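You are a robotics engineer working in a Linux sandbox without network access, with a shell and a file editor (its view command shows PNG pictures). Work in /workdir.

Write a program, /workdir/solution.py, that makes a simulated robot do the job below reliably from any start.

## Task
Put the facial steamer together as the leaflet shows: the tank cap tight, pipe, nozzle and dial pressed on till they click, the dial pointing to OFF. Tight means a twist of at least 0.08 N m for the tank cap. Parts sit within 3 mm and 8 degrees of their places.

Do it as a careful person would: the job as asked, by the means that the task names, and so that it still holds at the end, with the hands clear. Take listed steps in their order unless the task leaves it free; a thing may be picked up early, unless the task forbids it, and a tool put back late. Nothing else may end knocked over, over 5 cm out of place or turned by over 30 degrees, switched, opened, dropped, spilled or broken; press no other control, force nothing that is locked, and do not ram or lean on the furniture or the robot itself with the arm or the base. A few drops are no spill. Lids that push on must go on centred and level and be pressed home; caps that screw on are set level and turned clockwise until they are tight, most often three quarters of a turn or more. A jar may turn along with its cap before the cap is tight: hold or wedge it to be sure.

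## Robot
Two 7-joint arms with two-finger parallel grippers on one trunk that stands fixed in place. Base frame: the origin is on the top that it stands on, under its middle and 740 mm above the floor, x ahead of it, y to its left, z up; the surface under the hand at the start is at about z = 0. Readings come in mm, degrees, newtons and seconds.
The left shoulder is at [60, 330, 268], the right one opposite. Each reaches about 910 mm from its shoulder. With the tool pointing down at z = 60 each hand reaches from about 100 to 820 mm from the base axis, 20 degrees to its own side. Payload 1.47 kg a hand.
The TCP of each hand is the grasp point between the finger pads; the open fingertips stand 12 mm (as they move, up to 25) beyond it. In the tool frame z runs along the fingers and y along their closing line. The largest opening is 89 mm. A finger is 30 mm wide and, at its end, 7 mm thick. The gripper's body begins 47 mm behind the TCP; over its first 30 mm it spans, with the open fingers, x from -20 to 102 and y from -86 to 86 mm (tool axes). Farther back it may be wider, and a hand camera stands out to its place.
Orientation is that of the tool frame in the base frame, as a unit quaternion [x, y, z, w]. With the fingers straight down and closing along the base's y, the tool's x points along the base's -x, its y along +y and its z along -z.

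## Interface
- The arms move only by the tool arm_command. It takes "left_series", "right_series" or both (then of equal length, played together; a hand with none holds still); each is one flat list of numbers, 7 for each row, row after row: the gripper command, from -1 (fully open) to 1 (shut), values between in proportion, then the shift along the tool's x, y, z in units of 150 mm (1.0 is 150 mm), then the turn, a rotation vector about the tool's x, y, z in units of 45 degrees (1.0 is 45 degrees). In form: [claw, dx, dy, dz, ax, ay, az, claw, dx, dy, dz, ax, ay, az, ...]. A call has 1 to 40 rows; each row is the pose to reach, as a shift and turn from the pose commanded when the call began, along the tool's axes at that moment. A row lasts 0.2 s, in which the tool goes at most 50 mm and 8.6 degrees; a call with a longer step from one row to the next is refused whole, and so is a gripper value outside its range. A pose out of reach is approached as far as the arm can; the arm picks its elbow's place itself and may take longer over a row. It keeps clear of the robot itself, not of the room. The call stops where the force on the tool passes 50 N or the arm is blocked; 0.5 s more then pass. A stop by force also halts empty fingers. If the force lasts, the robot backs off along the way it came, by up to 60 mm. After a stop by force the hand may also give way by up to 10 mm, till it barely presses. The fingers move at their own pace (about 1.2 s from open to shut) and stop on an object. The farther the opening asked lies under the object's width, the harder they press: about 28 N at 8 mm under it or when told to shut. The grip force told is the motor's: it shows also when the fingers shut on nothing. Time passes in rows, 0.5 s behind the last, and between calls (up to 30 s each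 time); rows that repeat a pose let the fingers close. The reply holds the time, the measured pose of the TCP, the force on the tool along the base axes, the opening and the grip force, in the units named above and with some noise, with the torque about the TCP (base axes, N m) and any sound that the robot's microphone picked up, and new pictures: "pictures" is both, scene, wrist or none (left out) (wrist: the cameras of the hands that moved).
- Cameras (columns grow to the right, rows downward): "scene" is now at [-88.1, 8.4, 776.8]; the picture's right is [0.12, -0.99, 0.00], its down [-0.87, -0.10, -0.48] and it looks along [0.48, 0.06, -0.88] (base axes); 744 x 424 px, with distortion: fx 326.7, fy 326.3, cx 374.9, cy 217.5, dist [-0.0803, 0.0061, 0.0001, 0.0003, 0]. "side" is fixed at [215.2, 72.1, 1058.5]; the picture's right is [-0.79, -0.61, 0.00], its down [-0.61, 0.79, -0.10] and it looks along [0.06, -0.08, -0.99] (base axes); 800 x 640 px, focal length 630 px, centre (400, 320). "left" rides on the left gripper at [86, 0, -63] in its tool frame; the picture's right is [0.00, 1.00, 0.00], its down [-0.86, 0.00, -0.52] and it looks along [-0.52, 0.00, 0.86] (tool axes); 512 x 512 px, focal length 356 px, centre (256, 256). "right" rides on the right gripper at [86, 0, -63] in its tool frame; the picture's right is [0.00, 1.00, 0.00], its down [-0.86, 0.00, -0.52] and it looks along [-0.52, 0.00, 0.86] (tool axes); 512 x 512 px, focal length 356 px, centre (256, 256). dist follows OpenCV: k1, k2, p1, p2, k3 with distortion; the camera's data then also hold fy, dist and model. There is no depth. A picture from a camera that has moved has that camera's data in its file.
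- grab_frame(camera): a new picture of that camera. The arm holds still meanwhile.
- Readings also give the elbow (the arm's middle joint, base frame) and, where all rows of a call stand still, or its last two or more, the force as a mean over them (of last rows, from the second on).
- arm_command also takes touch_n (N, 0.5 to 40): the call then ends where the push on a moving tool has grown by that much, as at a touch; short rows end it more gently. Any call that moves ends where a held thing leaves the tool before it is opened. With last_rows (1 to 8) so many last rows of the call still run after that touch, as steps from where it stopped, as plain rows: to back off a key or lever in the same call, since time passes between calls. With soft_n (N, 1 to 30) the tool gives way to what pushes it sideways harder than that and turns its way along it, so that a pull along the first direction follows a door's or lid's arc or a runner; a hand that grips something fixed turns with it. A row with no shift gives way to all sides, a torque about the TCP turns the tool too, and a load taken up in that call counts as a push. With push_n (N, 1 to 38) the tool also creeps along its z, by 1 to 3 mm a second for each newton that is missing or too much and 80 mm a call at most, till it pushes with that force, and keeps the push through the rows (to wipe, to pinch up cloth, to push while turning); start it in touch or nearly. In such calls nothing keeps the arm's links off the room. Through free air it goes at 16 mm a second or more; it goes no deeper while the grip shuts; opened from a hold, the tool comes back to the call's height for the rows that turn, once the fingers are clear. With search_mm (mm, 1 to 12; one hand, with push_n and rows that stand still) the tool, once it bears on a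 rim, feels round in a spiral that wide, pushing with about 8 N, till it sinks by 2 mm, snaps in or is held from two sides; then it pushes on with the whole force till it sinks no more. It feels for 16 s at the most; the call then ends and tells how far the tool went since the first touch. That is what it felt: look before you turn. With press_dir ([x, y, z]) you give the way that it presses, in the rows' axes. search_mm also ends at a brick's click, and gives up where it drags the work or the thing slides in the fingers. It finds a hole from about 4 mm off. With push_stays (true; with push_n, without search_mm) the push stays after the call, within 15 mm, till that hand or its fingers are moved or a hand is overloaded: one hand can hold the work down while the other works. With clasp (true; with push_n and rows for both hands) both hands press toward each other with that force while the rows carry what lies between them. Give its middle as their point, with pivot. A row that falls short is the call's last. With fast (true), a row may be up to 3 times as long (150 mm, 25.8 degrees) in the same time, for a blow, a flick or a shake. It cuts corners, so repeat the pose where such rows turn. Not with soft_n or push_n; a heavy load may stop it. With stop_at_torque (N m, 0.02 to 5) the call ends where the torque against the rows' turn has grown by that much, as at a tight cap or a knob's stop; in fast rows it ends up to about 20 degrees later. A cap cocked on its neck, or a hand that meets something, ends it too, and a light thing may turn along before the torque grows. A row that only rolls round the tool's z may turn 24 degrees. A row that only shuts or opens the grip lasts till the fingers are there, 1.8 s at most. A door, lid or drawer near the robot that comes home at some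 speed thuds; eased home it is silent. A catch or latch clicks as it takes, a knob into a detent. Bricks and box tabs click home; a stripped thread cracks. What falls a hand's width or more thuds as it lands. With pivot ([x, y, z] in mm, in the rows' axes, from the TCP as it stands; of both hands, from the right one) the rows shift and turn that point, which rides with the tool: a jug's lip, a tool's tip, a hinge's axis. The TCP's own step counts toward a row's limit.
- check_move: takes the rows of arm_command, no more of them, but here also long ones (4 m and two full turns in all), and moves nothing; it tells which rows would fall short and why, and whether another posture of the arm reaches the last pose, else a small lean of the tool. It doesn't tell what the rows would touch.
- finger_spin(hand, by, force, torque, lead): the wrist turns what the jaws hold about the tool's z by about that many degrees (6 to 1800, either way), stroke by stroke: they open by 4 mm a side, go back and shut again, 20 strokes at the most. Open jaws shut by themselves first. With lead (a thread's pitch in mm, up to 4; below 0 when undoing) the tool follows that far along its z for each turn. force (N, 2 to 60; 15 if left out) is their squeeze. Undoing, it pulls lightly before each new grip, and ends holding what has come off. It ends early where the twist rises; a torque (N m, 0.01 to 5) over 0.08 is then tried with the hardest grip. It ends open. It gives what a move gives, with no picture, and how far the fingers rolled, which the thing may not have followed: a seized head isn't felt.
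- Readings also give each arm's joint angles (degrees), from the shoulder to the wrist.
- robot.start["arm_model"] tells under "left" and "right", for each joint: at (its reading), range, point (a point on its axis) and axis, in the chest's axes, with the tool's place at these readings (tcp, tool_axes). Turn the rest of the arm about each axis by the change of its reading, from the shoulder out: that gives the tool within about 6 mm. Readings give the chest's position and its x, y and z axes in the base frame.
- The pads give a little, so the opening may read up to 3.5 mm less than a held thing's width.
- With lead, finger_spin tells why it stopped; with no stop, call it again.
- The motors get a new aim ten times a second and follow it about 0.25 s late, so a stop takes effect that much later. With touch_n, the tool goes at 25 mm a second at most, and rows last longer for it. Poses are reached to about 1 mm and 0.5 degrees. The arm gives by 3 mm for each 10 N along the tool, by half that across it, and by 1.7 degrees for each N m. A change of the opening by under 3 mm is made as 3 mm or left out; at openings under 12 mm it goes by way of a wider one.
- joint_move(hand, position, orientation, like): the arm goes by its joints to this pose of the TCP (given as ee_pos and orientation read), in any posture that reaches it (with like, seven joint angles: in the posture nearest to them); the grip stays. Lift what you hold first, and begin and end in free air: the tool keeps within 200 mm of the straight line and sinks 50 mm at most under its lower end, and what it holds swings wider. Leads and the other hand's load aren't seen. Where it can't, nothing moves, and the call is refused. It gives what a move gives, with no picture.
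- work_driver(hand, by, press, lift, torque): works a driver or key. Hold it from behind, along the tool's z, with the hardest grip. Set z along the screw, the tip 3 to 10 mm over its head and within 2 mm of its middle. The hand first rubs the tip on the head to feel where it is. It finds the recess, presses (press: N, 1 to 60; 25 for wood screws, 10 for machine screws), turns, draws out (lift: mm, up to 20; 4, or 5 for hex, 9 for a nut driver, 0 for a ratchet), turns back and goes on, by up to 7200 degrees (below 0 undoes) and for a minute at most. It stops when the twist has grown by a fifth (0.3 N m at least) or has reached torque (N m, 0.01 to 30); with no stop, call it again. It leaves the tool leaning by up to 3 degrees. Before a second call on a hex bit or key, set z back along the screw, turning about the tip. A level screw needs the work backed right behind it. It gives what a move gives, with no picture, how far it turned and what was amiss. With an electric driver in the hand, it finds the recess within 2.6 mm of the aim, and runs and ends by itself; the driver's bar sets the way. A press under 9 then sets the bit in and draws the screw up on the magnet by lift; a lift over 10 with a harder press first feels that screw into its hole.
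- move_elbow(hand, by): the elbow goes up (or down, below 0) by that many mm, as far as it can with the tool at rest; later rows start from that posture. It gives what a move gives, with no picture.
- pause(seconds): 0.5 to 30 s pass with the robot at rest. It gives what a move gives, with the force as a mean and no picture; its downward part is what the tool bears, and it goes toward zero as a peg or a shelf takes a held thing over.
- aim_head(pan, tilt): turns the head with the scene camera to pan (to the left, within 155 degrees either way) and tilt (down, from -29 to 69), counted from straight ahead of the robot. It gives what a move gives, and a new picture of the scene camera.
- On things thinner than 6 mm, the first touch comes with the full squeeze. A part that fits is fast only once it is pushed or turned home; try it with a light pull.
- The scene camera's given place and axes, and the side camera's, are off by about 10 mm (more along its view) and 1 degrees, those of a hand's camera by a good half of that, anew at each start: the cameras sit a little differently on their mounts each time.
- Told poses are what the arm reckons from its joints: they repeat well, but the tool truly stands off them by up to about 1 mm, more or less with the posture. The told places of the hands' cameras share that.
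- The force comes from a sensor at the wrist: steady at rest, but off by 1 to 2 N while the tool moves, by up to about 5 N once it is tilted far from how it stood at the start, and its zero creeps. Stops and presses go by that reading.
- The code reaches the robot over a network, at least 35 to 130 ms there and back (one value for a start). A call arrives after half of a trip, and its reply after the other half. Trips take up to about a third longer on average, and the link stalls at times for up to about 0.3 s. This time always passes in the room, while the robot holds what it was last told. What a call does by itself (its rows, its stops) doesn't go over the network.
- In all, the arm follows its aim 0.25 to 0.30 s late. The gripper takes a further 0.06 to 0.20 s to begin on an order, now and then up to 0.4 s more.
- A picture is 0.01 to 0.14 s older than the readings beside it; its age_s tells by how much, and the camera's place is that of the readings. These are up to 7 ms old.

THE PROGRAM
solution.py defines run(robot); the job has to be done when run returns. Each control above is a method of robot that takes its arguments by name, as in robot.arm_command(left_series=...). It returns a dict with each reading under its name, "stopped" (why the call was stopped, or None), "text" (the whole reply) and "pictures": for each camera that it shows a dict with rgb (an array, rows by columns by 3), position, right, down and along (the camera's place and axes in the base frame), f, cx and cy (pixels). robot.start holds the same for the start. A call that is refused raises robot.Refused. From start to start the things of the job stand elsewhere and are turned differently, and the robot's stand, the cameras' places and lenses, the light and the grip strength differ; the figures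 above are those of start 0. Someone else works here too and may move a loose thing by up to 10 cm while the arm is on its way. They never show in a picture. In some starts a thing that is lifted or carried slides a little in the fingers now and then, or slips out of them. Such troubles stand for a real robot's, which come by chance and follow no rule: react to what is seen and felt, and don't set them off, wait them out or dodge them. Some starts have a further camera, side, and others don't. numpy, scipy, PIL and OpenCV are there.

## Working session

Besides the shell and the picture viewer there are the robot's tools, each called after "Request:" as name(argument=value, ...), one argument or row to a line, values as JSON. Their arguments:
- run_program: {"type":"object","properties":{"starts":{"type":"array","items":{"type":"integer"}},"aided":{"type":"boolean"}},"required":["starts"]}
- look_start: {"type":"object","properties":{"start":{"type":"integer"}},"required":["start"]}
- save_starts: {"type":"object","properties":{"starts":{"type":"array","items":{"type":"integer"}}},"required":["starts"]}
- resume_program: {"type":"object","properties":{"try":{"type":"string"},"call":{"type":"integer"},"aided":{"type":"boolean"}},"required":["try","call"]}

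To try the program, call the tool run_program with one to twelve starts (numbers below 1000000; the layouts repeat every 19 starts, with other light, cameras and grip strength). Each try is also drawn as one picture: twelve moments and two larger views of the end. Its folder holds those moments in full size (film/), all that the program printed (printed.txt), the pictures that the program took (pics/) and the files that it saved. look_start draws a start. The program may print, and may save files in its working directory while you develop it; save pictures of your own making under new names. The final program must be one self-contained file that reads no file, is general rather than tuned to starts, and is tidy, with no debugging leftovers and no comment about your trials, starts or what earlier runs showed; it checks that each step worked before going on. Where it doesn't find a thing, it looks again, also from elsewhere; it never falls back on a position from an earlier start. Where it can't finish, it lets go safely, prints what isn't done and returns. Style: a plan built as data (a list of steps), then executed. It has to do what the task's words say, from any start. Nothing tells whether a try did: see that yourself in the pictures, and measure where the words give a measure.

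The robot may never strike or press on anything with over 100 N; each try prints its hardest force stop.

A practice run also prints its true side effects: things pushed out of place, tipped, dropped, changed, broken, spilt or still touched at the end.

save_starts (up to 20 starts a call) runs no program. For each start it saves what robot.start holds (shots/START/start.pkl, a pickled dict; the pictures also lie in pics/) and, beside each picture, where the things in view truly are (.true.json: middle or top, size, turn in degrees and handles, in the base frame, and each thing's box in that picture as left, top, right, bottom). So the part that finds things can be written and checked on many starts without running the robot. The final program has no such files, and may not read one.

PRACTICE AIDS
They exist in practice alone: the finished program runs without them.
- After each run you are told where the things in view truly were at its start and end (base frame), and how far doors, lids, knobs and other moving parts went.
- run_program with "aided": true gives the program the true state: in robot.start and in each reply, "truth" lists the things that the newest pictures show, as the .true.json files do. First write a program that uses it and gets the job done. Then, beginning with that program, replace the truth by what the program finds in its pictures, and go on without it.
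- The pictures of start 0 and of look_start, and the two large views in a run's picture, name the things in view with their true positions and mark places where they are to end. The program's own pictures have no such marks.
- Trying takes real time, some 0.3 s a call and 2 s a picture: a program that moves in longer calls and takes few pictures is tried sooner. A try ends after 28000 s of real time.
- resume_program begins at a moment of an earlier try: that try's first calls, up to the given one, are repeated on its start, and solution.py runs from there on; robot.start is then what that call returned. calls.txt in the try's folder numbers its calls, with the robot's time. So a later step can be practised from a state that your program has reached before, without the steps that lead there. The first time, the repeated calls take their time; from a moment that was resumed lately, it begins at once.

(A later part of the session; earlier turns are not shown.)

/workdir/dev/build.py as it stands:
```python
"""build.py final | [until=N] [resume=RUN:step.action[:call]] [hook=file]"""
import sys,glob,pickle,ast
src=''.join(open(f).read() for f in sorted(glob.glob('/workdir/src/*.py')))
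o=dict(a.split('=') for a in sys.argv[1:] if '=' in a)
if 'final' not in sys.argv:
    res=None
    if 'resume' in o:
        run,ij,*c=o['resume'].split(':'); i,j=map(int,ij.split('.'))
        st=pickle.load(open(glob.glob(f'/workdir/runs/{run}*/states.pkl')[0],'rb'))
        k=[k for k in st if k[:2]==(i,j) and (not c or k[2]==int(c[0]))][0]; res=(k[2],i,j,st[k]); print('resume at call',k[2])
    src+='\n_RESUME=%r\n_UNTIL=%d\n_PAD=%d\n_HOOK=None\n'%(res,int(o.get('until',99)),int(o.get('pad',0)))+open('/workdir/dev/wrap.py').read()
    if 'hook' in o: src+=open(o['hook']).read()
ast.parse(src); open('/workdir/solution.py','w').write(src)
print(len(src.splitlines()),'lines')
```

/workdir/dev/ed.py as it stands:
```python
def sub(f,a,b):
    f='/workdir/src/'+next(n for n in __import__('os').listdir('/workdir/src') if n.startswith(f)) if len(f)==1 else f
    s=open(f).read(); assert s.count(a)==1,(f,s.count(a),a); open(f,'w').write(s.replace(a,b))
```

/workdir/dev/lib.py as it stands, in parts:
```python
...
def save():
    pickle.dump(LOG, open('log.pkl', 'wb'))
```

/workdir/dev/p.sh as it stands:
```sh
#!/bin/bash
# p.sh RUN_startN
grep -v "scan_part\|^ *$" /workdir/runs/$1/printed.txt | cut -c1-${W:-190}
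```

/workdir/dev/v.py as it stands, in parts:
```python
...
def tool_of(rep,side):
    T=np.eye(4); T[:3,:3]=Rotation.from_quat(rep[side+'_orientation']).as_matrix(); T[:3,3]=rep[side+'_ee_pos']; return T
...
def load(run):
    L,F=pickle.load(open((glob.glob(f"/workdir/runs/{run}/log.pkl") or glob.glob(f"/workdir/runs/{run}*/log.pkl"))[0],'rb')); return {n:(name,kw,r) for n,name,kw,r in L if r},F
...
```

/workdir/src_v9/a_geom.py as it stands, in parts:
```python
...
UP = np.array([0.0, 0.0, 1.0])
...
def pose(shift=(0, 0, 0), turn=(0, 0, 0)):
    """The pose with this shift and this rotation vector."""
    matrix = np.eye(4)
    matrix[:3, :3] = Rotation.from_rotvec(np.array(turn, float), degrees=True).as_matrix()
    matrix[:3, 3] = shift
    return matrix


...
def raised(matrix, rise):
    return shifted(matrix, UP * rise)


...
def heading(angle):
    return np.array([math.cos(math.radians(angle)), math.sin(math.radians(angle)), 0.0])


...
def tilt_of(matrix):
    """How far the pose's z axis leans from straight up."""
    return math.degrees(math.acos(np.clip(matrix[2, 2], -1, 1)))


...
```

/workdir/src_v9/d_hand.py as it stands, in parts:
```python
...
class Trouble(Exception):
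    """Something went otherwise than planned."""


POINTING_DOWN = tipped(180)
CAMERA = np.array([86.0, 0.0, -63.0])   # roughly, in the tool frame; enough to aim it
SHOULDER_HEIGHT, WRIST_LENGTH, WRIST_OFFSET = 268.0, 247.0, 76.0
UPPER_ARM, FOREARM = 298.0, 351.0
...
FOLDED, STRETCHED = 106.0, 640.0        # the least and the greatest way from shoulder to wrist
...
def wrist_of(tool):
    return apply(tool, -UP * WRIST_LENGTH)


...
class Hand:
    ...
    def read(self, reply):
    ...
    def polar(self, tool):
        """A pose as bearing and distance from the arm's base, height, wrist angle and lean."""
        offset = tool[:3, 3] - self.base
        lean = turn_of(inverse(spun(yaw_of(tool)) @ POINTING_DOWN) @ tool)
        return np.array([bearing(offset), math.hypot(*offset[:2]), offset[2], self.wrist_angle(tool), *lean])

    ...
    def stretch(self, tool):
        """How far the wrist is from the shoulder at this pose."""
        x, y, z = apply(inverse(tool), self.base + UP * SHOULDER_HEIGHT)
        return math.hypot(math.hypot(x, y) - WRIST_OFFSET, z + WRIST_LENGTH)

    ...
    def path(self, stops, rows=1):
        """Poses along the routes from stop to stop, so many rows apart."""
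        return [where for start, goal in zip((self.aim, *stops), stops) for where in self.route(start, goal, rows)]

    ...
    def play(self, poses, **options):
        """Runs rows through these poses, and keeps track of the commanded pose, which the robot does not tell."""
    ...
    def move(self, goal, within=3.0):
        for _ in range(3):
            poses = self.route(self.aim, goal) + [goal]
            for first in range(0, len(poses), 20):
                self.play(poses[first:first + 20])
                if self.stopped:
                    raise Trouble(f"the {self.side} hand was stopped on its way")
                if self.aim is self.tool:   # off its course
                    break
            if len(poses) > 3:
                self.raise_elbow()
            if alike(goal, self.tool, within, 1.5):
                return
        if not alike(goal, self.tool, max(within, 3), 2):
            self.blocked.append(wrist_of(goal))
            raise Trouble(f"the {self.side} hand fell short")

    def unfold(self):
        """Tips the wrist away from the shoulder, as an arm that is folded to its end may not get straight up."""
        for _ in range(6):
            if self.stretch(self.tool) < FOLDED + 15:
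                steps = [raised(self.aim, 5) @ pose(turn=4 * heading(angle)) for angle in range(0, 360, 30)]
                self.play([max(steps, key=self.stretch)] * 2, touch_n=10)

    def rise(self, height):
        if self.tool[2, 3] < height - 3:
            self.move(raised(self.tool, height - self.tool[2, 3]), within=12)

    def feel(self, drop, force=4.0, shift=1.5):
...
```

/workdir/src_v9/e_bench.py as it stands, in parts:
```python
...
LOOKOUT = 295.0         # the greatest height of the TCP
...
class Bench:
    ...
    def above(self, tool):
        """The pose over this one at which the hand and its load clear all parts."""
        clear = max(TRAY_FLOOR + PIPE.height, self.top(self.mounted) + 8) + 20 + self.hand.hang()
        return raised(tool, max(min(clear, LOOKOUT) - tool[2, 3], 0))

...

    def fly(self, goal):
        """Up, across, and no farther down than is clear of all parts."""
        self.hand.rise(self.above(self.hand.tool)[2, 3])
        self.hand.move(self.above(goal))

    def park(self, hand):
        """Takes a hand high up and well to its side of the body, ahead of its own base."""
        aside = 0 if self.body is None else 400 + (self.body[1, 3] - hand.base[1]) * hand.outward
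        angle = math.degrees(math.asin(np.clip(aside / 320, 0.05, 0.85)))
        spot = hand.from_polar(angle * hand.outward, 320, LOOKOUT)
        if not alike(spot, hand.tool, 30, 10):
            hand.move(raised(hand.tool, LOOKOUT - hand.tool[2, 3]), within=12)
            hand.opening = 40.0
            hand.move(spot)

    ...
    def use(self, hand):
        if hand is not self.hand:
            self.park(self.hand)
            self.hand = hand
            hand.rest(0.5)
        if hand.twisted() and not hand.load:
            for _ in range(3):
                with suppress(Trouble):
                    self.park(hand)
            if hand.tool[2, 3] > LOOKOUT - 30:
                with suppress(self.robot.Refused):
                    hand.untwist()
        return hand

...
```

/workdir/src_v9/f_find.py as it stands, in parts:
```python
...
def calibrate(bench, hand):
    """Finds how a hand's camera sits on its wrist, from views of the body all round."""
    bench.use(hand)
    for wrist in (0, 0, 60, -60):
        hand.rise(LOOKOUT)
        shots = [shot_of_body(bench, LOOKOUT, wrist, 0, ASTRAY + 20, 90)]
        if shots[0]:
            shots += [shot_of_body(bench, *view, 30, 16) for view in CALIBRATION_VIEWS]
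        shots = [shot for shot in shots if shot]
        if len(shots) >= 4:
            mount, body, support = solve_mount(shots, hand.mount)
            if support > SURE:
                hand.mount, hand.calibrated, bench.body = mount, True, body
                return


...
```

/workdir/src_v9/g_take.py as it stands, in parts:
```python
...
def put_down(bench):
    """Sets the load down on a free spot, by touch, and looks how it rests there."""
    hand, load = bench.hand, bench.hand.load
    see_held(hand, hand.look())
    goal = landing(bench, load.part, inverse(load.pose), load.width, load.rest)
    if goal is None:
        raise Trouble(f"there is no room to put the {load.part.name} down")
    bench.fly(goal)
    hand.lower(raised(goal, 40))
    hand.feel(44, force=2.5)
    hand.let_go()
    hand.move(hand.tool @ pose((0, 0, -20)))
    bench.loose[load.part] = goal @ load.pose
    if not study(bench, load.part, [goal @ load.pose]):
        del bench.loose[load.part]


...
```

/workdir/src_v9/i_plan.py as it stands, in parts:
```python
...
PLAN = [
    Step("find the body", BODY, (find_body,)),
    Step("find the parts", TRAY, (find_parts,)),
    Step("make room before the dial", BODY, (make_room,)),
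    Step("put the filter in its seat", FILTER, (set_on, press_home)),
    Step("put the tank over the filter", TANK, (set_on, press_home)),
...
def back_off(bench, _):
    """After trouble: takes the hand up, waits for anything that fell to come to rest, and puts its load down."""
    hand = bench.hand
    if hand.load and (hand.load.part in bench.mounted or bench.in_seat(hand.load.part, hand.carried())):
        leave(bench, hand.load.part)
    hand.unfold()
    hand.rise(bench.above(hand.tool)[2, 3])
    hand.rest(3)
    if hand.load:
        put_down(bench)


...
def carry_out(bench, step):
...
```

```bash
cd /workdir && W=170 dev/p.sh 060_start239 | awk '/^50[7-9] /{f=1} f' | grep -E "PICK|TROUBLE|untwist|REFUSED|step" | head -14; cat > /tmp/t6.py <<'E'
import pickle,sys
L,F=pickle.load(open('/workdir/runs/%s/log.pkl'%sys.argv[1],'rb'))
a,b=map(int,sys.argv[2:4]); side=sys.argv[4] if len(sys.argv)>4 else 'right'
for k,name,kw,r in L:
    if a<=k<=b and r and (name!='check_move' or 'all' in sys.argv):
        t=[l[:170] for l in r.get('text','').split('\n') if 'short' in l or 'stopped' in l]
        print(k,name[:5],*([[round(x) for x in r[side+'_ee_pos']],[round(x) for x in r[side+'_joint angles']],'elb',[round(x) for x in r[side+'_elbow']]] if side+'_ee_pos' in r else []),*t)
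E
python /tmp/t6.py 060_start239 483 497; python - <<'E'
import pickle
L,F=pickle.load(open('/workdir/runs/060_start239/log.pkl','rb'))
print([k for k,n,kw,r in L if r and n!='check_move' and 'short' in r.get('text','')][:12])
print([k for k,n,kw,r in L if r and n=='joint_move'])
E
```

```text
   PICK cap right polar [ 66.1 369.5  33.6  -6.6  -0.   53.    0. ] stretch 188 leeway 30 tilt 91->0 purchase 8 room 13.0 cpu 143
   PICK cap right polar [ 66.6 400.2  34.9   3.4  -0.  -30.   -0. ] stretch 458 leeway 57 tilt 180->90 purchase 9 room 13.0 cpu 147
577 t972 r set_on>take>rearrange>put_down>study>overlook>hands_for>use>untwist [ 228.4 -601.2  295.3] yaw-238 j7 0 F[-0.3  0.2  0. ] T[-0.03, -0.04, -0.02] w39.6  
   PICK cap right polar [ 66.2 411.3  36.2  -5.8   0.  -30.    0. ] stretch 469 leeway 48 tilt 90->0 purchase 12 room 13.0 cpu 150
!! TROUBLE hunt cut
!! TROUBLE the right hand fell short
!! TROUBLE the right hand fell short
== step 5.0 set_on cap (call 819, cpu 156)
!! TROUBLE hunt cut
!! TROUBLE the right hand fell short
!! TROUBLE the right hand fell short
== step 6.0 set_on pipe (call 944, cpu 159)
!! TROUBLE no hand can take the pipe
!! TROUBLE the right hand fell short
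483 arm_c [175, -51, 212] [66, -7, 8, 126, -7, 89, -14] elb [60, -311, 565]
484 arm_c [206, 11, 211] [91, -45, -34, 170, -128, 20, 111] elb [91, -508, 505]
485 move_ [206, 11, 211] [73, -38, -14, 165, -140, 10, 135] elb [31, -469, 530]
486 arm_c [206, 11, 71] [97, -7, -27, 169, -165, 44, 171] elb [82, -316, 565]
487 arm_c [206, 10, 31] [162, -33, -110, 169, -172, 60, 144] elb [243, -339, 503] stopped in row 29 (right hand): the force on the tool changed by as much as was asked; the commanded pose now lies on the row's line, as far along as the tool got
488 arm_c [206, 10, 31] [162, -33, -110, 169, -172, 60, 144] elb [243, -339, 503]
489 arm_c [197, -5, 41] [153, -31, -101, 173, -171, 59, 144] elb [226, -356, 514]
490 arm_c [197, -5, 295] [88, -66, -27, 173, -82, 26, 66] elb [73, -580, 429]
491 move_ [197, -5, 295] [79, -63, -22, 174, -76, 18, 63] elb [34, -568, 445]
492 arm_c [301, -546, 295] [33, -66, -45, 136, -46, 93, 46] elb [-132, -499, 421]
493 arm_c [228, -602, 295] [25, -66, -49, 130, -44, 102, 47] elb [-155, -472, 418]
494 move_ [228, -602, 295] [-42, -32, -12, 134, -7, 77, 7] elb [-31, -263, 543]
495 joint [228, -602, 294] [-58, -31, 0, 135, 0, 77, 0] elb [3, -239, 546]
497 arm_c [274, -9, 240] [-16, -39, 60, 130, 34, 75, 61] elb [-83, -240, 513]
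[191, 193, 516, 814, 815, 816, 817, 818, 819, 939, 940, 941]
[495, 577]
```

```bash
cd /workdir && python /tmp/t6.py 060_start239 596 616 | cut -c1-250;  W=170 dev/p.sh 060_start239 | awk '/^59[6-9] /{f=1} f' | grep -v "fit " | head -36 | cut -c1-190; python /tmp/t6.py 060_start239 813 816 | cut -c1-260
```

```text
598 arm_c [201, 41, 206] [46, -14, 22, 134, 6, 59, -82] elb [31, -332, 564]
599 arm_c [226, 46, 206] [42, 16, 26, 101, -3, 94, 9] elb [141, -227, 536]
600 arm_c [226, 46, 206] [42, 16, 26, 101, -3, 94, 9] elb [141, -227, 536]
601 arm_c [225, 46, 85] [43, 26, 25, 110, -7, 77, 11] elb [171, -198, 511]
602 arm_c [225, 46, 85] [43, 26, 25, 110, -7, 77, 11] elb [170, -198, 511]
603 arm_c [225, 46, 85] [43, 26, 25, 110, -7, 77, 11] elb [170, -198, 511]
604 arm_c [225, 46, 36] [44, 31, 24, 111, -9, 71, 12] elb [186, -182, 493]
605 arm_c [225, 46, 36] [44, 31, 24, 111, -9, 71, 12] elb [186, -182, 493]
606 arm_c [226, 47, 52] [43, 30, 24, 110, -8, 73, 12] elb [181, -187, 499]
607 arm_c [226, 47, 51] [43, 30, 24, 110, -8, 73, 12] elb [181, -187, 499]
610 arm_c [226, 46, 213] [41, 16, 27, 100, -3, 95, 9] elb [140, -228, 536]
611 arm_c [210, 17, 214] [69, -25, 14, 181, 27, -37, -6] elb [22, -396, 556]
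612 arm_c [210, 17, 214] [69, -25, 14, 181, 27, -36, -6] elb [21, -396, 556]
613 arm_c [209, 17, 71] [69, 38, 6, 170, 14, -88, 3] elb [135, -123, 468]
614 arm_c [209, 18, 31] [69, 50, 5, 164, 13, -94, 4] elb [149, -87, 415] stopped in row 29 (right hand): the force on the tool changed by as much as was asked; the commanded pose now lies on the row's line, as far along as the tool got
615 arm_c [209, 18, 31] [69, 50, 5, 164, 13, -94, 4] elb [149, -87, 415]
616 arm_c [201, 2, 42] [82, 49, -5, 168, 14, -95, 14] elb [101, -78, 421]
598 t1001 r set_on>take>rearrange>pick>come_over>fly>rise>move [201.   40.8 206.3] yaw-34 j7 -82 F[-0.2  0.2  0. ] T[-0.06, -0.02, -0.02] w48.8  
599 t1004 r set_on>take>rearrange>pick>come_over>fly>move [226.1  46.2 205.9] yaw-119 j7 9 F[-0.3  0.2 -0.2] T[-0.05, -0.02, 0.01] w48.8  
600 LOOK r set_on>take>rearrange>pick>come_over>look [226.1  46.2 205.9]
      mark dial yaw -150.2 true -150.0
601 t1011 r set_on>take>rearrange>pick>come_over>lower>feel [225.1  46.3  84.8] yaw-119 j7 11 F[-0.4 -0.3 -0.1] T[0.03, -0.06, 0.0] w48.8  
602 LOOK r set_on>take>rearrange>pick>come_over>look [225.   46.3  85.1]
      mark None true -150.0
603 t1013 r set_on>take>rearrange>pick>lower>move [225.   46.3  85.1] yaw-119 j7 11 F[-0.5 -0.1 -0.5] T[-0.03, -0.06, 0.01] w48.8  
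604 t1015 r set_on>take>rearrange>pick>lower>feel [225.4  46.4  36.4] yaw-119 j7 12 F[-0.3 -0.2 -0.6] T[-0.03, -0.02, 0.0] w48.8  
605 t1017 r set_on>take>rearrange>pick>set_opening [225.3  46.4  36.4] yaw-119 j7 12 F[-0.3 -0.1 -0.4] T[-0.01, -0.02, -0.01] w35.6  
606 t1018 r set_on>take>rearrange>pick>feel [225.6  47.   51.7] yaw-119 j7 12 F[-0.4  0.  -0.8] T[-0.08, -0.02, 0.01] w35.6  
607 LOOK r set_on>take>rearrange>put_down>look [225.6  46.9  51.4]
      held cap before mid err[ 0.5 -0.3 -0.2] TILT90/89 after mid err[ 0.5 -0.3 -0.2] TILT90/89 
610 t1021 r set_on>take>rearrange>put_down>fly>rise>move [225.7  46.3 213.2] yaw-119 j7 9 F[-0.2 -0.2 -0.7] T[-0.03, -0.01, 0.0] w35.6  
611 t1024 r set_on>take>rearrange>put_down>fly>move [210.2  16.9 213.5] yaw-120 j7 -6 F[0.2 0.3 0.4] T[-0.08, 0.07, -0.01] w35.6  
612 t1026 r set_on>take>rearrange>put_down>lower>move [210.1  17.3 213.5] yaw-120 j7 -6 F[0.  0.  0.4] T[-0.05, 0.06, -0.02] w35.6  
613 t1032 r set_on>take>rearrange>put_down>lower>feel [209.4  17.1  71.4] yaw-120 j7 3 F[0.2 0.2 0.4] T[-0.06, 0.06, -0.01] w35.6  
614 t1038 r set_on>take>rearrange>put_down>feel [208.9  17.6  31.3] yaw-120 j7 4 F[ 0.1 -0.6  0.9] T[0.01, 0.05, 0.03] w35.6  ["stopped in row 29 (right hand): the force 
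615 t1040 r set_on>take>rearrange>put_down>let_go>set_opening [208.9  17.7  31.2] yaw-120 j7 4 F[ 0.3 -0.1  0.5] T[-0.03, 0.07, 0.02] w44.9  
616 t1041 r set_on>take>rearrange>put_down>move [200.9   2.1  41.7] yaw-120 j7 14 F[ 0.2 -0.2  0.4] T[-0.03, 0.07, 0.01] w44.9  
   check look>cheapest>in_reach>can_reach>reaches right hand would fall short: row 2, 3, 4, 5, 6, 7 (row 2: joint 4 at its end (1 is at the shoulder); short by 66.0 mm an
   check look>cheapest>in_reach>can_reach>reaches right hand would fall short: row 2, 3, 4, 5, 6 (row 2: joint 4 at its end (1 is at the shoulder); short by 66.0 mm and 0
   check look>cheapest>in_reach>can_reach>reaches right hand would fall short: row 2, 3, 4 (row 2: joint 4 at its end (1 is at the shoulder); short by 66.0 mm and 0.0 deg
   check look>cheapest>in_reach>can_reach>reaches right hand would fall short: row 2, 3, 4, 5, 6, 7, 8 (row 2: joint 4 at its end (1 is at the shoulder); short by 66.0 mm
   check look>cheapest>in_reach>can_reach>reaches right hand would fall short: row 2, 3, 4, 5, 6, 7 (row 2: joint 4 at its end (1 is at the shoulder); short by 66.0 mm an
   check look>cheapest>in_reach>can_reach>reaches right hand would fall short: row 2, 3, 4, 5, 6 (row 2: joint 4 at its end (1 is at the shoulder); short by 66.0 mm and 0
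   check look>cheapest>in_reach>can_reach>reaches right hand would fall short: row 2, 3, 4 (row 2: joint 4 at its end (1 is at the shoulder); short by 66.0 mm and 0.0 deg
   check look>cheapest>in_reach>can_reach>reaches right hand would fall short: row 2, 3, 4, 5, 6, 7, 8 (row 2: joint 4 at its end (1 is at the shoulder); short by 66.0 mm
   check look>cheapest>in_reach>can_reach>reaches right hand would fall short: row 2, 3, 4, 5, 6, 7, 8 (row 2: joint 4 at its end (1 is at the shoulder); short by 66.0 mm
   check look>cheapest>in_reach>can_reach>reaches right hand would fall short: row 2, 3, 4, 5, 6, 7 (row 2: joint 4 at its end (1 is at the shoulder); short by 66.0 mm an
   check look>cheapest>in_reach>can_reach>reaches right hand would fall short: row 2, 3, 4 (row 2: joint 4 at its end (1 is at the shoulder); short by 66.0 mm and 0.0 deg
   check look>cheapest>in_reach>can_reach>reaches right hand would fall short: row 2, 3, 4 (row 2: joint 4 at its end (1 is at the shoulder); short by 66.0 mm and 0.0 deg
   check look>cheapest>in_reach>can_reach>reaches right hand would fall short: row 2, 3, 4, 5 (row 2: joint 4 at its end (1 is at the shoulder); short by 66.0 mm and 0.0 
   check look>cheapest>in_reach>can_reach>reaches right hand would fall short: row 2, 3, 4, 5, 6, 7, 8 (row 2: joint 4 at its end (1 is at the shoulder); short by 66.0 mm
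   check look>cheapest>in_reach>can_reach>reaches right hand would fall short: row 2, 3, 4, 5, 6, 7, 8 (row 2: joint 4 at its end (1 is at the shoulder); short by 66.0 mm
   check look>cheapest>in_reach>can_reach>reaches right hand would fall short: row 2, 3, 4, 5, 6, 7 (row 2: joint 4 at its end (1 is at the shoulder); short by 66.0 mm an
814 arm_c [201, 2, 141] [67, 9, 13, 181, 20, -70, 2] elb [86, -237, 550] right hand out of reach, approached as far as the arm can: row 4 (row 4: joint 4 at its end (1 is at the shoulder); short by 32.0 mm and 0.0 degrees)
815 arm_c [201, 3, 143] [68, 8, 13, 181, 20, -69, 2] elb [84, -241, 551] right hand out of reach, approached as far as the arm can: row 1 (row 1: joint 4 at its end (1 is at the shoulder); short by 31.0 mm and 0.0 degrees)
816 arm_c [201, 4, 144] [62, 8, 19, 181, 20, -69, 1] elb [87, -243, 552] right hand out of reach, approached as far as the arm can: row 1 (row 1: joint 4 at its end (1 is at the shoulder); short by 30.0 mm and 0.0 degrees)
```

```bash
cd /workdir && cat > /tmp/t7.py <<'E'
UPTO='f'
exec(open('/workdir/dev/v.py').read())
import os,collections
class R: start=None
rows=[]
for d in sorted(glob.glob('/workdir/runs/0[3-9]*_start*')):
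    if not os.path.exists(d+'/log.pkl'): continue
    try: L,F=pickle.load(open(d+'/log.pkl','rb'))
    except Exception: continue
    for k,n,kw,r in L:
        for side in ('left','right'):
            if r and side+'_joint angles' in r and r[side+'_joint angles'][3]>150 and n!='check_move':
                h=Hand.__new__(Hand); h.base=np.array([60,330 if side=='left' else -330,0.]); T=tool_of(r,side)
                J=r[side+'_joint angles']
                rows.append((J[3],h.stretch(T),np.linalg.norm(wrist_of(T)-h.base-UP*268),180-tilt_of(T),J[4],J[5],'joint 4 at' in r['text']))
A=np.array(rows); np.save('/tmp/A.npy',A)
for lo,hi in ((150,155),(160,165),(170,175),(175,179),(179,230)):
    for l0,l1 in ((0,20),(20,40),(40,90)):
        m=(A[:,0]>lo)&(A[:,0]<=hi)&(A[:,3]>=l0)&(A[:,3]<l1)
        if m.any(): print('j4',lo,hi,'lean',l0,l1,m.sum(),'stretch',np.percentile(A[m,1],[0,50,100]).round(),'wrist',np.percentile(A[m,2],[0,50,100]).round(),'j6',np.percentile(A[m,5],[0,50,100]).round(),int(A[m,6].sum()))
E
python /tmp/t7.py; python /tmp/t6.py 060_start239 189 194 | cut -c1-250; python /tmp/t6.py 060_start239 515 518 | cut -c1-250;  python /tmp/t6.py 060_start230 455 461 | cut -c1-250
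```

```text
j4 150 155 lean 0 20 3873 stretch [228. 278. 293.] wrist [260. 340. 362.] j6 [ 24.  61. 136.] 0
j4 150 155 lean 20 40 329 stretch [228. 272. 291.] wrist [286. 331. 357.] j6 [ 25.  67. 113.] 0
j4 150 155 lean 40 90 41 stretch [200. 235. 267.] wrist [251. 307. 326.] j6 [26. 49. 98.] 0
j4 160 165 lean 0 20 4748 stretch [178. 228. 243.] wrist [245. 287. 318.] j6 [ -7.  65. 112.] 0
j4 160 165 lean 20 40 317 stretch [177. 223. 239.] wrist [248. 295. 308.] j6 [ -3.  20. 115.] 0
j4 160 165 lean 40 90 52 stretch [134. 207. 240.] wrist [172. 268. 292.] j6 [-94.  61.  97.] 0
j4 170 175 lean 0 20 2223 stretch [153. 179. 191.] wrist [206. 241. 265.] j6 [ 22.  57. 111.] 0
j4 170 175 lean 20 40 408 stretch [135. 164. 186.] wrist [209. 237. 258.] j6 [ 8. 28. 85.] 0
j4 170 175 lean 40 90 66 stretch [122. 159. 189.] wrist [171. 225. 245.] j6 [-88.  60.  87.] 0
j4 175 179 lean 0 20 735 stretch [115. 153. 165.] wrist [189. 225. 240.] j6 [21. 41. 93.] 0
j4 175 179 lean 20 40 476 stretch [127. 142. 162.] wrist [192. 213. 235.] j6 [ 4. 38. 84.] 0
j4 175 179 lean 40 90 28 stretch [110. 151. 162.] wrist [169. 205. 237.] j6 [-68.  33.  64.] 0
j4 179 230 lean 0 20 609 stretch [111. 133. 144.] wrist [186. 203. 219.] j6 [14. 54. 75.] 0
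j4 179 230 lean 20 40 334 stretch [100. 128. 144.] wrist [174. 196. 212.] j6 [-2. 55. 77.] 0
j4 179 230 lean 40 90 84 stretch [117. 127. 132.] wrist [151. 152. 199.] j6 [-70. -69.  38.] 75
189 arm_c [216, -13, 159] [46, -32, 22, 164, 20, 27, -9] elb [-32, -398, 543]
190 arm_c [216, -12, 74] [46, -12, 25, 168, 20, 3, -9] elb [34, -324, 565]
191 arm_c [216, -12, 38] [20, -1, 50, 168, 19, -8, -10] elb [74, -282, 561] right hand out of reach, approached as far as the arm can: row 27 (row 27: the arm would meet the robot's body; short by 3.0 mm and 0.0 degrees)
192 arm_c [216, -13, 38] [20, -1, 50, 168, 19, -8, -10] elb [74, -282, 561]
193 arm_c [216, -13, 38] [20, -1, 50, 168, 19, -8, -10] elb [74, -282, 561] right hand out of reach, approached as far as the arm can: row 1 (row 1: the arm can't take that pose from this posture; short by 21.0 mm and 1.0 degrees)
194 arm_c [212, -19, 57] [45, -8, 28, 169, 31, -2, -18] elb [47, -308, 565]
515 arm_c [209, 8, 206] [98, -28, -5, 175, 64, -32, -40] elb [78, -421, 551]
516 arm_c [210, 8, 130] [176, -15, -94, 178, 31, -59, -17] elb [145, -284, 550] right hand out of reach, approached as far as the arm can: row 17 (row 17: joint 1 at its end (1 is at the shoulder); short by 5.0 mm and 0.0 degrees)
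517 arm_c [209, 7, 85] [129, 34, -56, 177, -3, -67, 35] elb [-27, -155, 493]
518 arm_c [209, 7, 85] [129, 34, -56, 177, -3, -67, 35] elb [-27, -156, 493]
455 move_ [475, -151, 250] [66, 53, -87, 83, -127, -92, 176] elb [204, -135, 441]
456 arm_c [475, -151, 250] [66, 53, -87, 83, -127, -92, 176] elb [204, -135, 441]
457 arm_c [475, -152, 271] [65, 52, -88, 80, -128, -94, 176] elb [204, -140, 446] right hand out of reach, approached as far as the arm can: row 2 (row 2: joint 6, 7 at its end (1 is at the shoulder); short by 24.0 mm and 0.0 degrees)
458 arm_c [474, -154, 274] [66, 52, -88, 80, -128, -94, 176] elb [204, -141, 447] right hand out of reach, approached as far as the arm can: row 1 (row 1: joint 6, 7 at its end (1 is at the shoulder); short by 21.0 mm and 1.0 degrees)
459 arm_c [474, -154, 277] [65, 52, -88, 80, -128, -94, 176] elb [204, -143, 449] right hand out of reach, approached as far as the arm can: row 1 (row 1: joint 6, 7 at its end (1 is at the shoulder); short by 18.0 mm and 1.0 degrees)
460 arm_c [473, -155, 281] [66, 51, -89, 81, -128, -94, 176] elb [202, -143, 451] right hand out of reach, approached as far as the arm can: row 1 (row 1: joint 6, 7 at its end (1 is at the shoulder); short by 14.0 mm and 0.0 degrees)
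461 arm_c [473, -156, 283] [66, 51, -89, 80, -128, -94, 176] elb [202, -144, 452] right hand out of reach, approached as far as the arm can: row 1 (row 1: joint 6, 7 at its end (1 is at the shoulder); short by 12.0 mm and 1.0 degrees)
```

```bash
cd /workdir && cat > /tmp/e3.py <<'E'
exec(open('dev/ed.py').read())
sub('d','''    """Something went otherwise than planned."""
''','''    """Something went otherwise than planned."""


class FellShort(Trouble):
    """An arm did not get to a pose."""
''')
sub('d','''            raise Trouble(f"the {self.side} hand fell short")''','''            raise FellShort(f"the {self.side} hand fell short")''')
sub('d','''        """Tips the wrist away from the shoulder, as an arm that is folded to its end may not get straight up."""
        for _ in range(6):
            if self.stretch(self.tool) < FOLDED + 15:
                steps = [raised(self.aim, 5) @ pose(turn=4 * heading(angle)) for angle in range(0, 360, 30)]
                self.play([max(steps, key=self.stretch)] * 2, touch_n=10)

    def rise(self, height):
        if self.tool[2, 3] < height - 3:
            self.move(raised(self.tool, height - self.tool[2, 3]), within=12)
''','''        """Tips the tool a little toward upright; if the arm is folded, so that the wrist leaves the shoulder."""
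        shoulder, folded = self.base + UP * SHOULDER_HEIGHT, self.joints[3] > 165
        steps = [raised(self.aim, 5) @ pose(turn=4 * heading(angle)) for angle in range(0, 360, 30)]
        gains = [3 * tilt_of(step) + folded * np.linalg.norm(wrist_of(step) - shoulder) for step in steps]
        self.play([steps[np.argmax(gains)]] * 2, touch_n=10)

    def rise(self, height):
        """Goes straight up. Where the arm does not get on, the tool is tipped bit by bit."""
        for _ in range(8):
            with suppress(FellShort):
                if self.tool[2, 3] < height - 3:
                    self.move(raised(self.tool, height - self.tool[2, 3]), within=12)
                return
            self.unfold()
            self.unfold()
        raise FellShort(f"the {self.side} hand does not get up")
''')
sub('e','''            hand.move(raised(hand.tool, LOOKOUT - hand.tool[2, 3]), within=12)
''','''            hand.rise(LOOKOUT)
''')
sub('e','''                with suppress(Trouble):
                    self.park(hand)''','''                with suppress(FellShort):
                    self.park(hand)''')
sub('e','''    def fly(self, goal):
        """Up, across, and no farther down than is clear of all parts."""
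        self.hand.rise(self.above(self.hand.tool)[2, 3])
''','''    def lift(self):
        self.hand.rise(self.above(self.hand.tool)[2, 3])

    def fly(self, goal):
        """Up, across, and no farther down than is clear of all parts."""
        self.lift()
''')
sub('g','''    bench.loose[load.part] = goal @ load.pose
''','''    bench.loose[load.part] = goal @ load.pose
    bench.lift()
''')
sub('i','''    hand.unfold()
    hand.rise(bench.above(hand.tool)[2, 3])
''','''    for _ in range(6):
        if hand.stretch(hand.tool) < FOLDED + 15:
            hand.unfold()
    bench.lift()
''')
E
python /tmp/e3.py; cat > dev/h_stuck.py <<'E'

def _HOOK(p):
    b=Bench(p); h=b.hand; h.read(p.start); h.aim=h.tool; h.opening=45; h.load=None
    b.lift(); print(h.joints,h.polar(h.tool))
    for s in PLAN: print(carry_out(b,s))
E
python dev/build.py pad=1 resume=060_start239:5.0:436 until=5 hook=dev/h_stuck.py; W=200 dev/p.sh 060_start237 | awk '/^12[7-9] /{f=1} f' | grep -E "study.*fit|fit filter (hunt|study)|LOOK|truth|TROUBLE" | grep -v "take>hunt>fit_part" | head -44 | cut -c1-170
```

```text
resume at call 436
2344 lines
!! TROUBLE the filter left the fingers
      truth [171.0, -23.0, 12.0] 82.0 90 [2.0, 23.0]
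131 LOOK r set_on>take>hunt>overlook>look [320.   17.5 294.6]
134 LOOK r set_on>take>hunt>overlook>look [420.8  97.  294.4]
138 LOOK r set_on>take>hunt>study>overlook>look [193.6 -29.7 150.6]
143 LOOK r set_on>take>hunt>study>overlook>look [177.5  -2.1 150.4]
148 LOOK r set_on>take>hunt>study>overlook>look [153.5  -6.9 149.6]
      fit filter study>best_fit>fit_part 0.90/0.69 e54 at[186.3 -25.8  12.3] moved[ 2.1 -2.   0.5] mid err[ 0.4 -0.9  0.3] TILT90/90
      fit filter study>best_fit>fit_part 0.34/0.73 e-6 at[185.4 -24.5  12.1] moved[ 1.6 -0.5  0.3] mid err[ 0.1 -5.8  1.1] TILT90/86
      fit filter study>best_fit>fit_part 0.42/0.73 e-2 at[184.9 -25.1  15.3] moved[ 1.2 -1.1 -4.3] mid err[-0.2 -4.7 -1.3] TILT90/108
      fit filter study>best_fit>fit_part 0.46/0.66 e6 at[185.5 -24.7  12.3] moved[ 0.6  0.4 -3. ] mid err[-0.  -4.5 -2. ] TILT90/99
      fit filter study>best_fit>fit_part 0.38/0.76 e-11 at[182.1 -25.3   2. ] moved[-0.9  0.1 -2. ] mid err[11.1 -2.3  5. ] TILT90/0
      fit filter study>best_fit>fit_part 0.92/0.69 e58 at[156.6 -21.7  12.3] moved[0.5 2.4 0.1] mid err[ 0.4 -0.9  0.3] TILT90/89
      fit filter study>best_fit>fit_part 0.87/0.70 e50 at[156.5 -21.8  11.9] moved[-0.   2.5 -0.4] mid err[ 0.4 -0.8  0.6] TILT90/87
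      fit filter study>best_fit>fit_part 0.91/0.68 e52 at[156.6 -21.9  12.8] moved[-0.1  2.4 -7.3] mid err[ 0.4 -0.9  0.4] TILT90/91
153 LOOK r set_on>take>hunt>study>overlook>look [ 408. -194.  241.]
157 LOOK r set_on>take>hunt>study>overlook>look [436.9 -54.3 240.4]
160 LOOK r set_on>take>hunt>study>overlook>look [410.1 -95.3 179.7]
      fit filter study>best_fit>fit_part 0.27/0.78 e-17 at[ 437.6 -128.5    1.3] moved[ 2.7 -2.5  1.3] mid err[ 266.6 -105.5    4.3] TILT90/0
      fit filter study>best_fit>fit_part 0.37/0.87 e-8 at[ 445.2 -101.8   14. ] moved[-0.7 -2.4  6.5] mid err[260.  -76.4  -2.1] TILT90/105
      fit filter study>best_fit>fit_part 0.21/0.73 e-19 at[446.4 -98.1   5.5] moved[ 0.9  1.1 -2.1] mid err[261.  -74.   -2.3] TILT90/73
      fit filter study>best_fit>fit_part 0.40/0.81 e-2 at[ 445.4 -100.6   12.9] moved[ 0.1 -1.4 -2.4] mid err[260.  -75.6  -2.7] TILT90/104
      fit filter study>best_fit>fit_part 0.26/0.76 e-18 at[ 411.6 -149.9    8.4] moved[0.2 0.3 1.4] mid err[ 251.5 -136.5   -7.1] TILT90/103
      fit filter study>best_fit>fit_part 0.24/0.66 e-19 at[ 411.  -150.9    3.7] moved[-0.4 -0.6 -3.3] mid err[ 252.1 -136.6   -6.2] TILT90/82
      fit filter study>best_fit>fit_part 0.29/0.78 e-12 at[ 411.9 -148.8   13.2] moved[-0.1  2.  -1.6] mid err[ 249.7 -135.1   -6.7] TILT90/121
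      fit filter study>best_fit>fit_part 0.29/0.74 e-15 at[ 433.2 -167.     6.5] moved[-0.9  0.3 -1.6] mid err[ 250.9 -134.5   -3. ] TILT90/80
      fit filter study>best_fit>fit_part 0.25/0.77 e-12 at[ 435.5 -167.6    8.4] moved[ 1.9 -0.7  0.2] mid err[ 253.7 -135.2    1.1] TILT90/71
      fit filter study>best_fit>fit_part 0.23/0.76 e-19 at[ 435.2 -167.2   11.3] moved[ 1.4 -0.1 -4.7] mid err[ 252.2 -136.3   -4.9] TILT90/106
166 LOOK r set_on>take>hunt>study>overlook>look [ 233.7 -140.7  150.2]
171 LOOK r set_on>take>hunt>study>overlook>look [ 234.1 -143.3  149.7]
177 LOOK r set_on>take>hunt>study>overlook>look [ 237.4 -143.7  150.4]
      fit filter study>best_fit>fit_part 0.29/1.00 e-28 at[ 221.9 -136.6   62.9] moved[0.2 0.2 2.3] mid err[  64.8 -118.4   54. ] TILT90/78
      fit filter study>best_fit>fit_part 0.30/1.00 e-25 at[ 221.9 -137.4   60.5] moved[-0.3 -0.5 -0.2] mid err[  64.4 -118.1   54.1] TILT90/68
      fit filter study>best_fit>fit_part 0.25/1.00 e-41 at[ 221.7 -137.5   66.9] moved[-0.5 -0.6 -1.5] mid err[  65.  -119.    54.6] TILT90/91
      fit filter study>best_fit>fit_part 0.21/1.00 e-49 at[ 243.9 -146.7   51. ] moved[ 0.7  0.3 -2. ] mid err[  72.9 -123.7   54. ] TILT90/0
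      fit filter study>best_fit>fit_part 0.35/1.00 e-15 at[ 252.1 -159.5   67. ] moved[-0.1  1.1 -0.8] mid err[  66.4 -134.    53.3] TILT90/96
      fit filter study>best_fit>fit_part 0.34/1.00 e-9 at[ 252.7 -160.    68.5] moved[0.6 0.6 0.6] mid err[  67.4 -134.2   59.8] TILT90/77
      fit filter study>best_fit>fit_part 0.38/1.00 e-14 at[ 251.5 -160.2   78.8] moved[0.1 0.2 3.2] mid err[  68.1 -134.8   58.7] TILT90/122
      fit filter study>best_fit>fit_part 0.36/0.99 e-6 at[ 259.5 -164.2   61.4] moved[-1.3  0.1 -2.6] mid err[  74.6 -136.    51.2] TILT90/83
      fit filter study>best_fit>fit_part 0.32/1.00 e-15 at[ 260.  -166.    63.7] moved[ 0.  -2.1 -0.5] mid err[  75.6 -137.6   55.4] TILT90/75
      fit filter study>best_fit>fit_part 0.29/1.00 e-33 at[ 260.9 -163.    73.1] moved[0.2 1.2 1.1] mid err[  76.  -136.1   56.7] TILT90/106
      fit filter study>best_fit>fit_part 0.36/1.00 e-16 at[ 224.6 -148.8   63.4] moved[-0.1 -0.1 -0.8] mid err[  67.  -132.4   53.1] TILT90/83
      fit filter study>best_fit>fit_part 0.34/1.00 e-18 at[ 228.1 -151.1   62.1] moved[ 2.6 -2.  -2.2] mid err[  68.4 -133.5   58.3] TILT90/56
      fit filter study>best_fit>fit_part 0.30/1.00 e-22 at[ 225.8 -147.9   72.9] moved[0.9 0.8 0.9] mid err[  67.3 -132.7   58.2] TILT90/100
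```

Request:
resume_program(
  try="060_start239",
  call=616,
  aided=true,
)

```text
start 239: the program ran to its end; ended at 1072 s after 40 calls; force stops 0; side effects: none; picture: runs/061_start239/film.png
truly, at the start (base frame, mm): steamer body middle [204.0, -244.0, 32.0], turned -78.0 degrees; charcoal filter middle [245.0, 7.0, 19.0], turned -90.0 degrees; water tank middle [235.0, 72.0, 53.0], turned -90.0 degrees; aroma basket middle [163.0, -437.0, 18.0], turned -89.0 degrees; aroma wick middle [233.0, -441.0, 23.0], turned -89.0 degrees; tank cap middle [175.0, -58.0, 13.0], turned -90.0 degrees; steam pipe middle [231.0, -596.0, 54.0], turned -89.0 degrees; swivel nozzle middle [221.0, -514.0, 41.0], turned -69.0 degrees; dial knob middle [245.0, -53.0, 13.0], turned -150.0 degrees; honey stock carton middle [590.0, 125.0, 55.0], turned -91.0 degrees; steamer leaflet middle [470.0, -279.0, 133.0], turned -101.0 degrees; right steamer tray middle [194.0, -522.0, 7.0], turned -89.0 degrees; left steamer tray middle [205.0, 27.0, 7.0], turned -90.0 degrees
truly, at the end (base frame, mm): steamer body middle [227.0, -211.0, 32.0], turned -98.0 degrees; charcoal filter middle [255.0, -172.0, 60.0], turned -41.0 degrees; water tank middle [254.0, -172.0, 94.0], turned 34.0 degrees; aroma basket middle [163.0, -437.0, 18.0], turned -89.0 degrees; aroma wick middle [233.0, -441.0, 23.0], turned -89.0 degrees; tank cap middle [216.0, 30.0, 13.0], turned 112.0 degrees; steam pipe middle [231.0, -596.0, 54.0], turned -89.0 degrees; swivel nozzle middle [221.0, -514.0, 41.0], turned -69.0 degrees; dial knob middle [245.0, -53.0, 13.0], turned -150.0 degrees; left steamer tray middle [205.0, 27.0, 7.0], turned -90.0 degrees; aloe stock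 carton middle [590.0, 365.0, 55.0], turned -88.0 degrees; honey stock carton middle [590.0, 125.0, 55.0], turned -91.0 degrees; steamer leaflet middle [470.0, -279.0, 133.0], turned -101.0 degrees
                                                                                                                                                                                                                                                                                                                                                                                                                                                                                                                                                                                                                                                                                                                                                                                                                                                                                                                                                                                                                                                                                                                                                                                                                                                                                                                                                                                                                                                                                                                                                                                                                                                                                                                                                                                                                                                                                                                                                                                                                                                                                                                                                                                                                                                 
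TROUBLES
 (439, 'the right hand fell short')
 (444, 'the right hand fell short')
 (449, 'the right hand fell short')
 (454, 'the right hand fell short')
 (459, 'the right hand fell short')
 (464, 'the right hand fell short')
 (469, 'the right hand fell short')
 (474, 'the right hand fell short')
 (476, 'the right hand does not get up')
```

```bash
cd /workdir && wc -l src/*.py && diff -r src src_v9 | head -200
```

```text
   279 src/a_geom.py
   224 src/b_things.py
   326 src/c_vision.py
   281 src/d_hand.py
   192 src/e_bench.py
   283 src/f_find.py
   287 src/g_take.py
   253 src/h_mount.py
    84 src/i_plan.py
  2209 total
diff -r src/d_hand.py src_v9/d_hand.py
11,14d10
< class FellShort(Trouble):
<     """An arm did not get to a pose."""
< 
< 
216c212
<             raise FellShort(f"the {self.side} hand fell short")
---
>             raise Trouble(f"the {self.side} hand fell short")
219,223c215,219
<         """Tips the tool a little toward upright; if the arm is folded, so that the wrist leaves the shoulder."""
<         shoulder, folded = self.base + UP * SHOULDER_HEIGHT, self.joints[3] > 165
<         steps = [raised(self.aim, 5) @ pose(turn=4 * heading(angle)) for angle in range(0, 360, 30)]
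<         gains = [3 * tilt_of(step) + folded * np.linalg.norm(wrist_of(step) - shoulder) for step in steps]
<         self.play([steps[np.argmax(gains)]] * 2, touch_n=10)
---
>         """Tips the wrist away from the shoulder, as an arm that is folded to its end may not get straight up."""
>         for _ in range(6):
>             if self.stretch(self.tool) < FOLDED + 15:
>                 steps = [raised(self.aim, 5) @ pose(turn=4 * heading(angle)) for angle in range(0, 360, 30)]
>                 self.play([max(steps, key=self.stretch)] * 2, touch_n=10)
226,234c222,223
<         """Goes straight up. Where the arm does not get on, the tool is tipped bit by bit."""
<         for _ in range(8):
<             with suppress(FellShort):
<                 if self.tool[2, 3] < height - 3:
<                     self.move(raised(self.tool, height - self.tool[2, 3]), within=12)
<                 return
<             self.unfold()
<             self.unfold()
<         raise FellShort(f"the {self.side} hand does not get up")
---
>         if self.tool[2, 3] < height - 3:
>             self.move(raised(self.tool, height - self.tool[2, 3]), within=12)
diff -r src/e_bench.py src_v9/e_bench.py
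97,99d96
<     def lift(self):
<         self.hand.rise(self.above(self.hand.tool)[2, 3])
< 
102c99
<         self.lift()
---
>         self.hand.rise(self.above(self.hand.tool)[2, 3])
111c108
<             hand.rise(LOOKOUT)
---
>             hand.move(raised(hand.tool, LOOKOUT - hand.tool[2, 3]), within=12)
130c127
<                 with suppress(FellShort):
---
>                 with suppress(Trouble):
diff -r src/g_take.py src_v9/g_take.py
236d235
<     bench.lift()
diff -r src/i_plan.py src_v9/i_plan.py
37,40c37,38
<     for _ in range(6):
<         if hand.stretch(hand.tool) < FOLDED + 15:
<             hand.unfold()
<     bench.lift()
---
>     hand.unfold()
>     hand.rise(bench.above(hand.tool)[2, 3])
```

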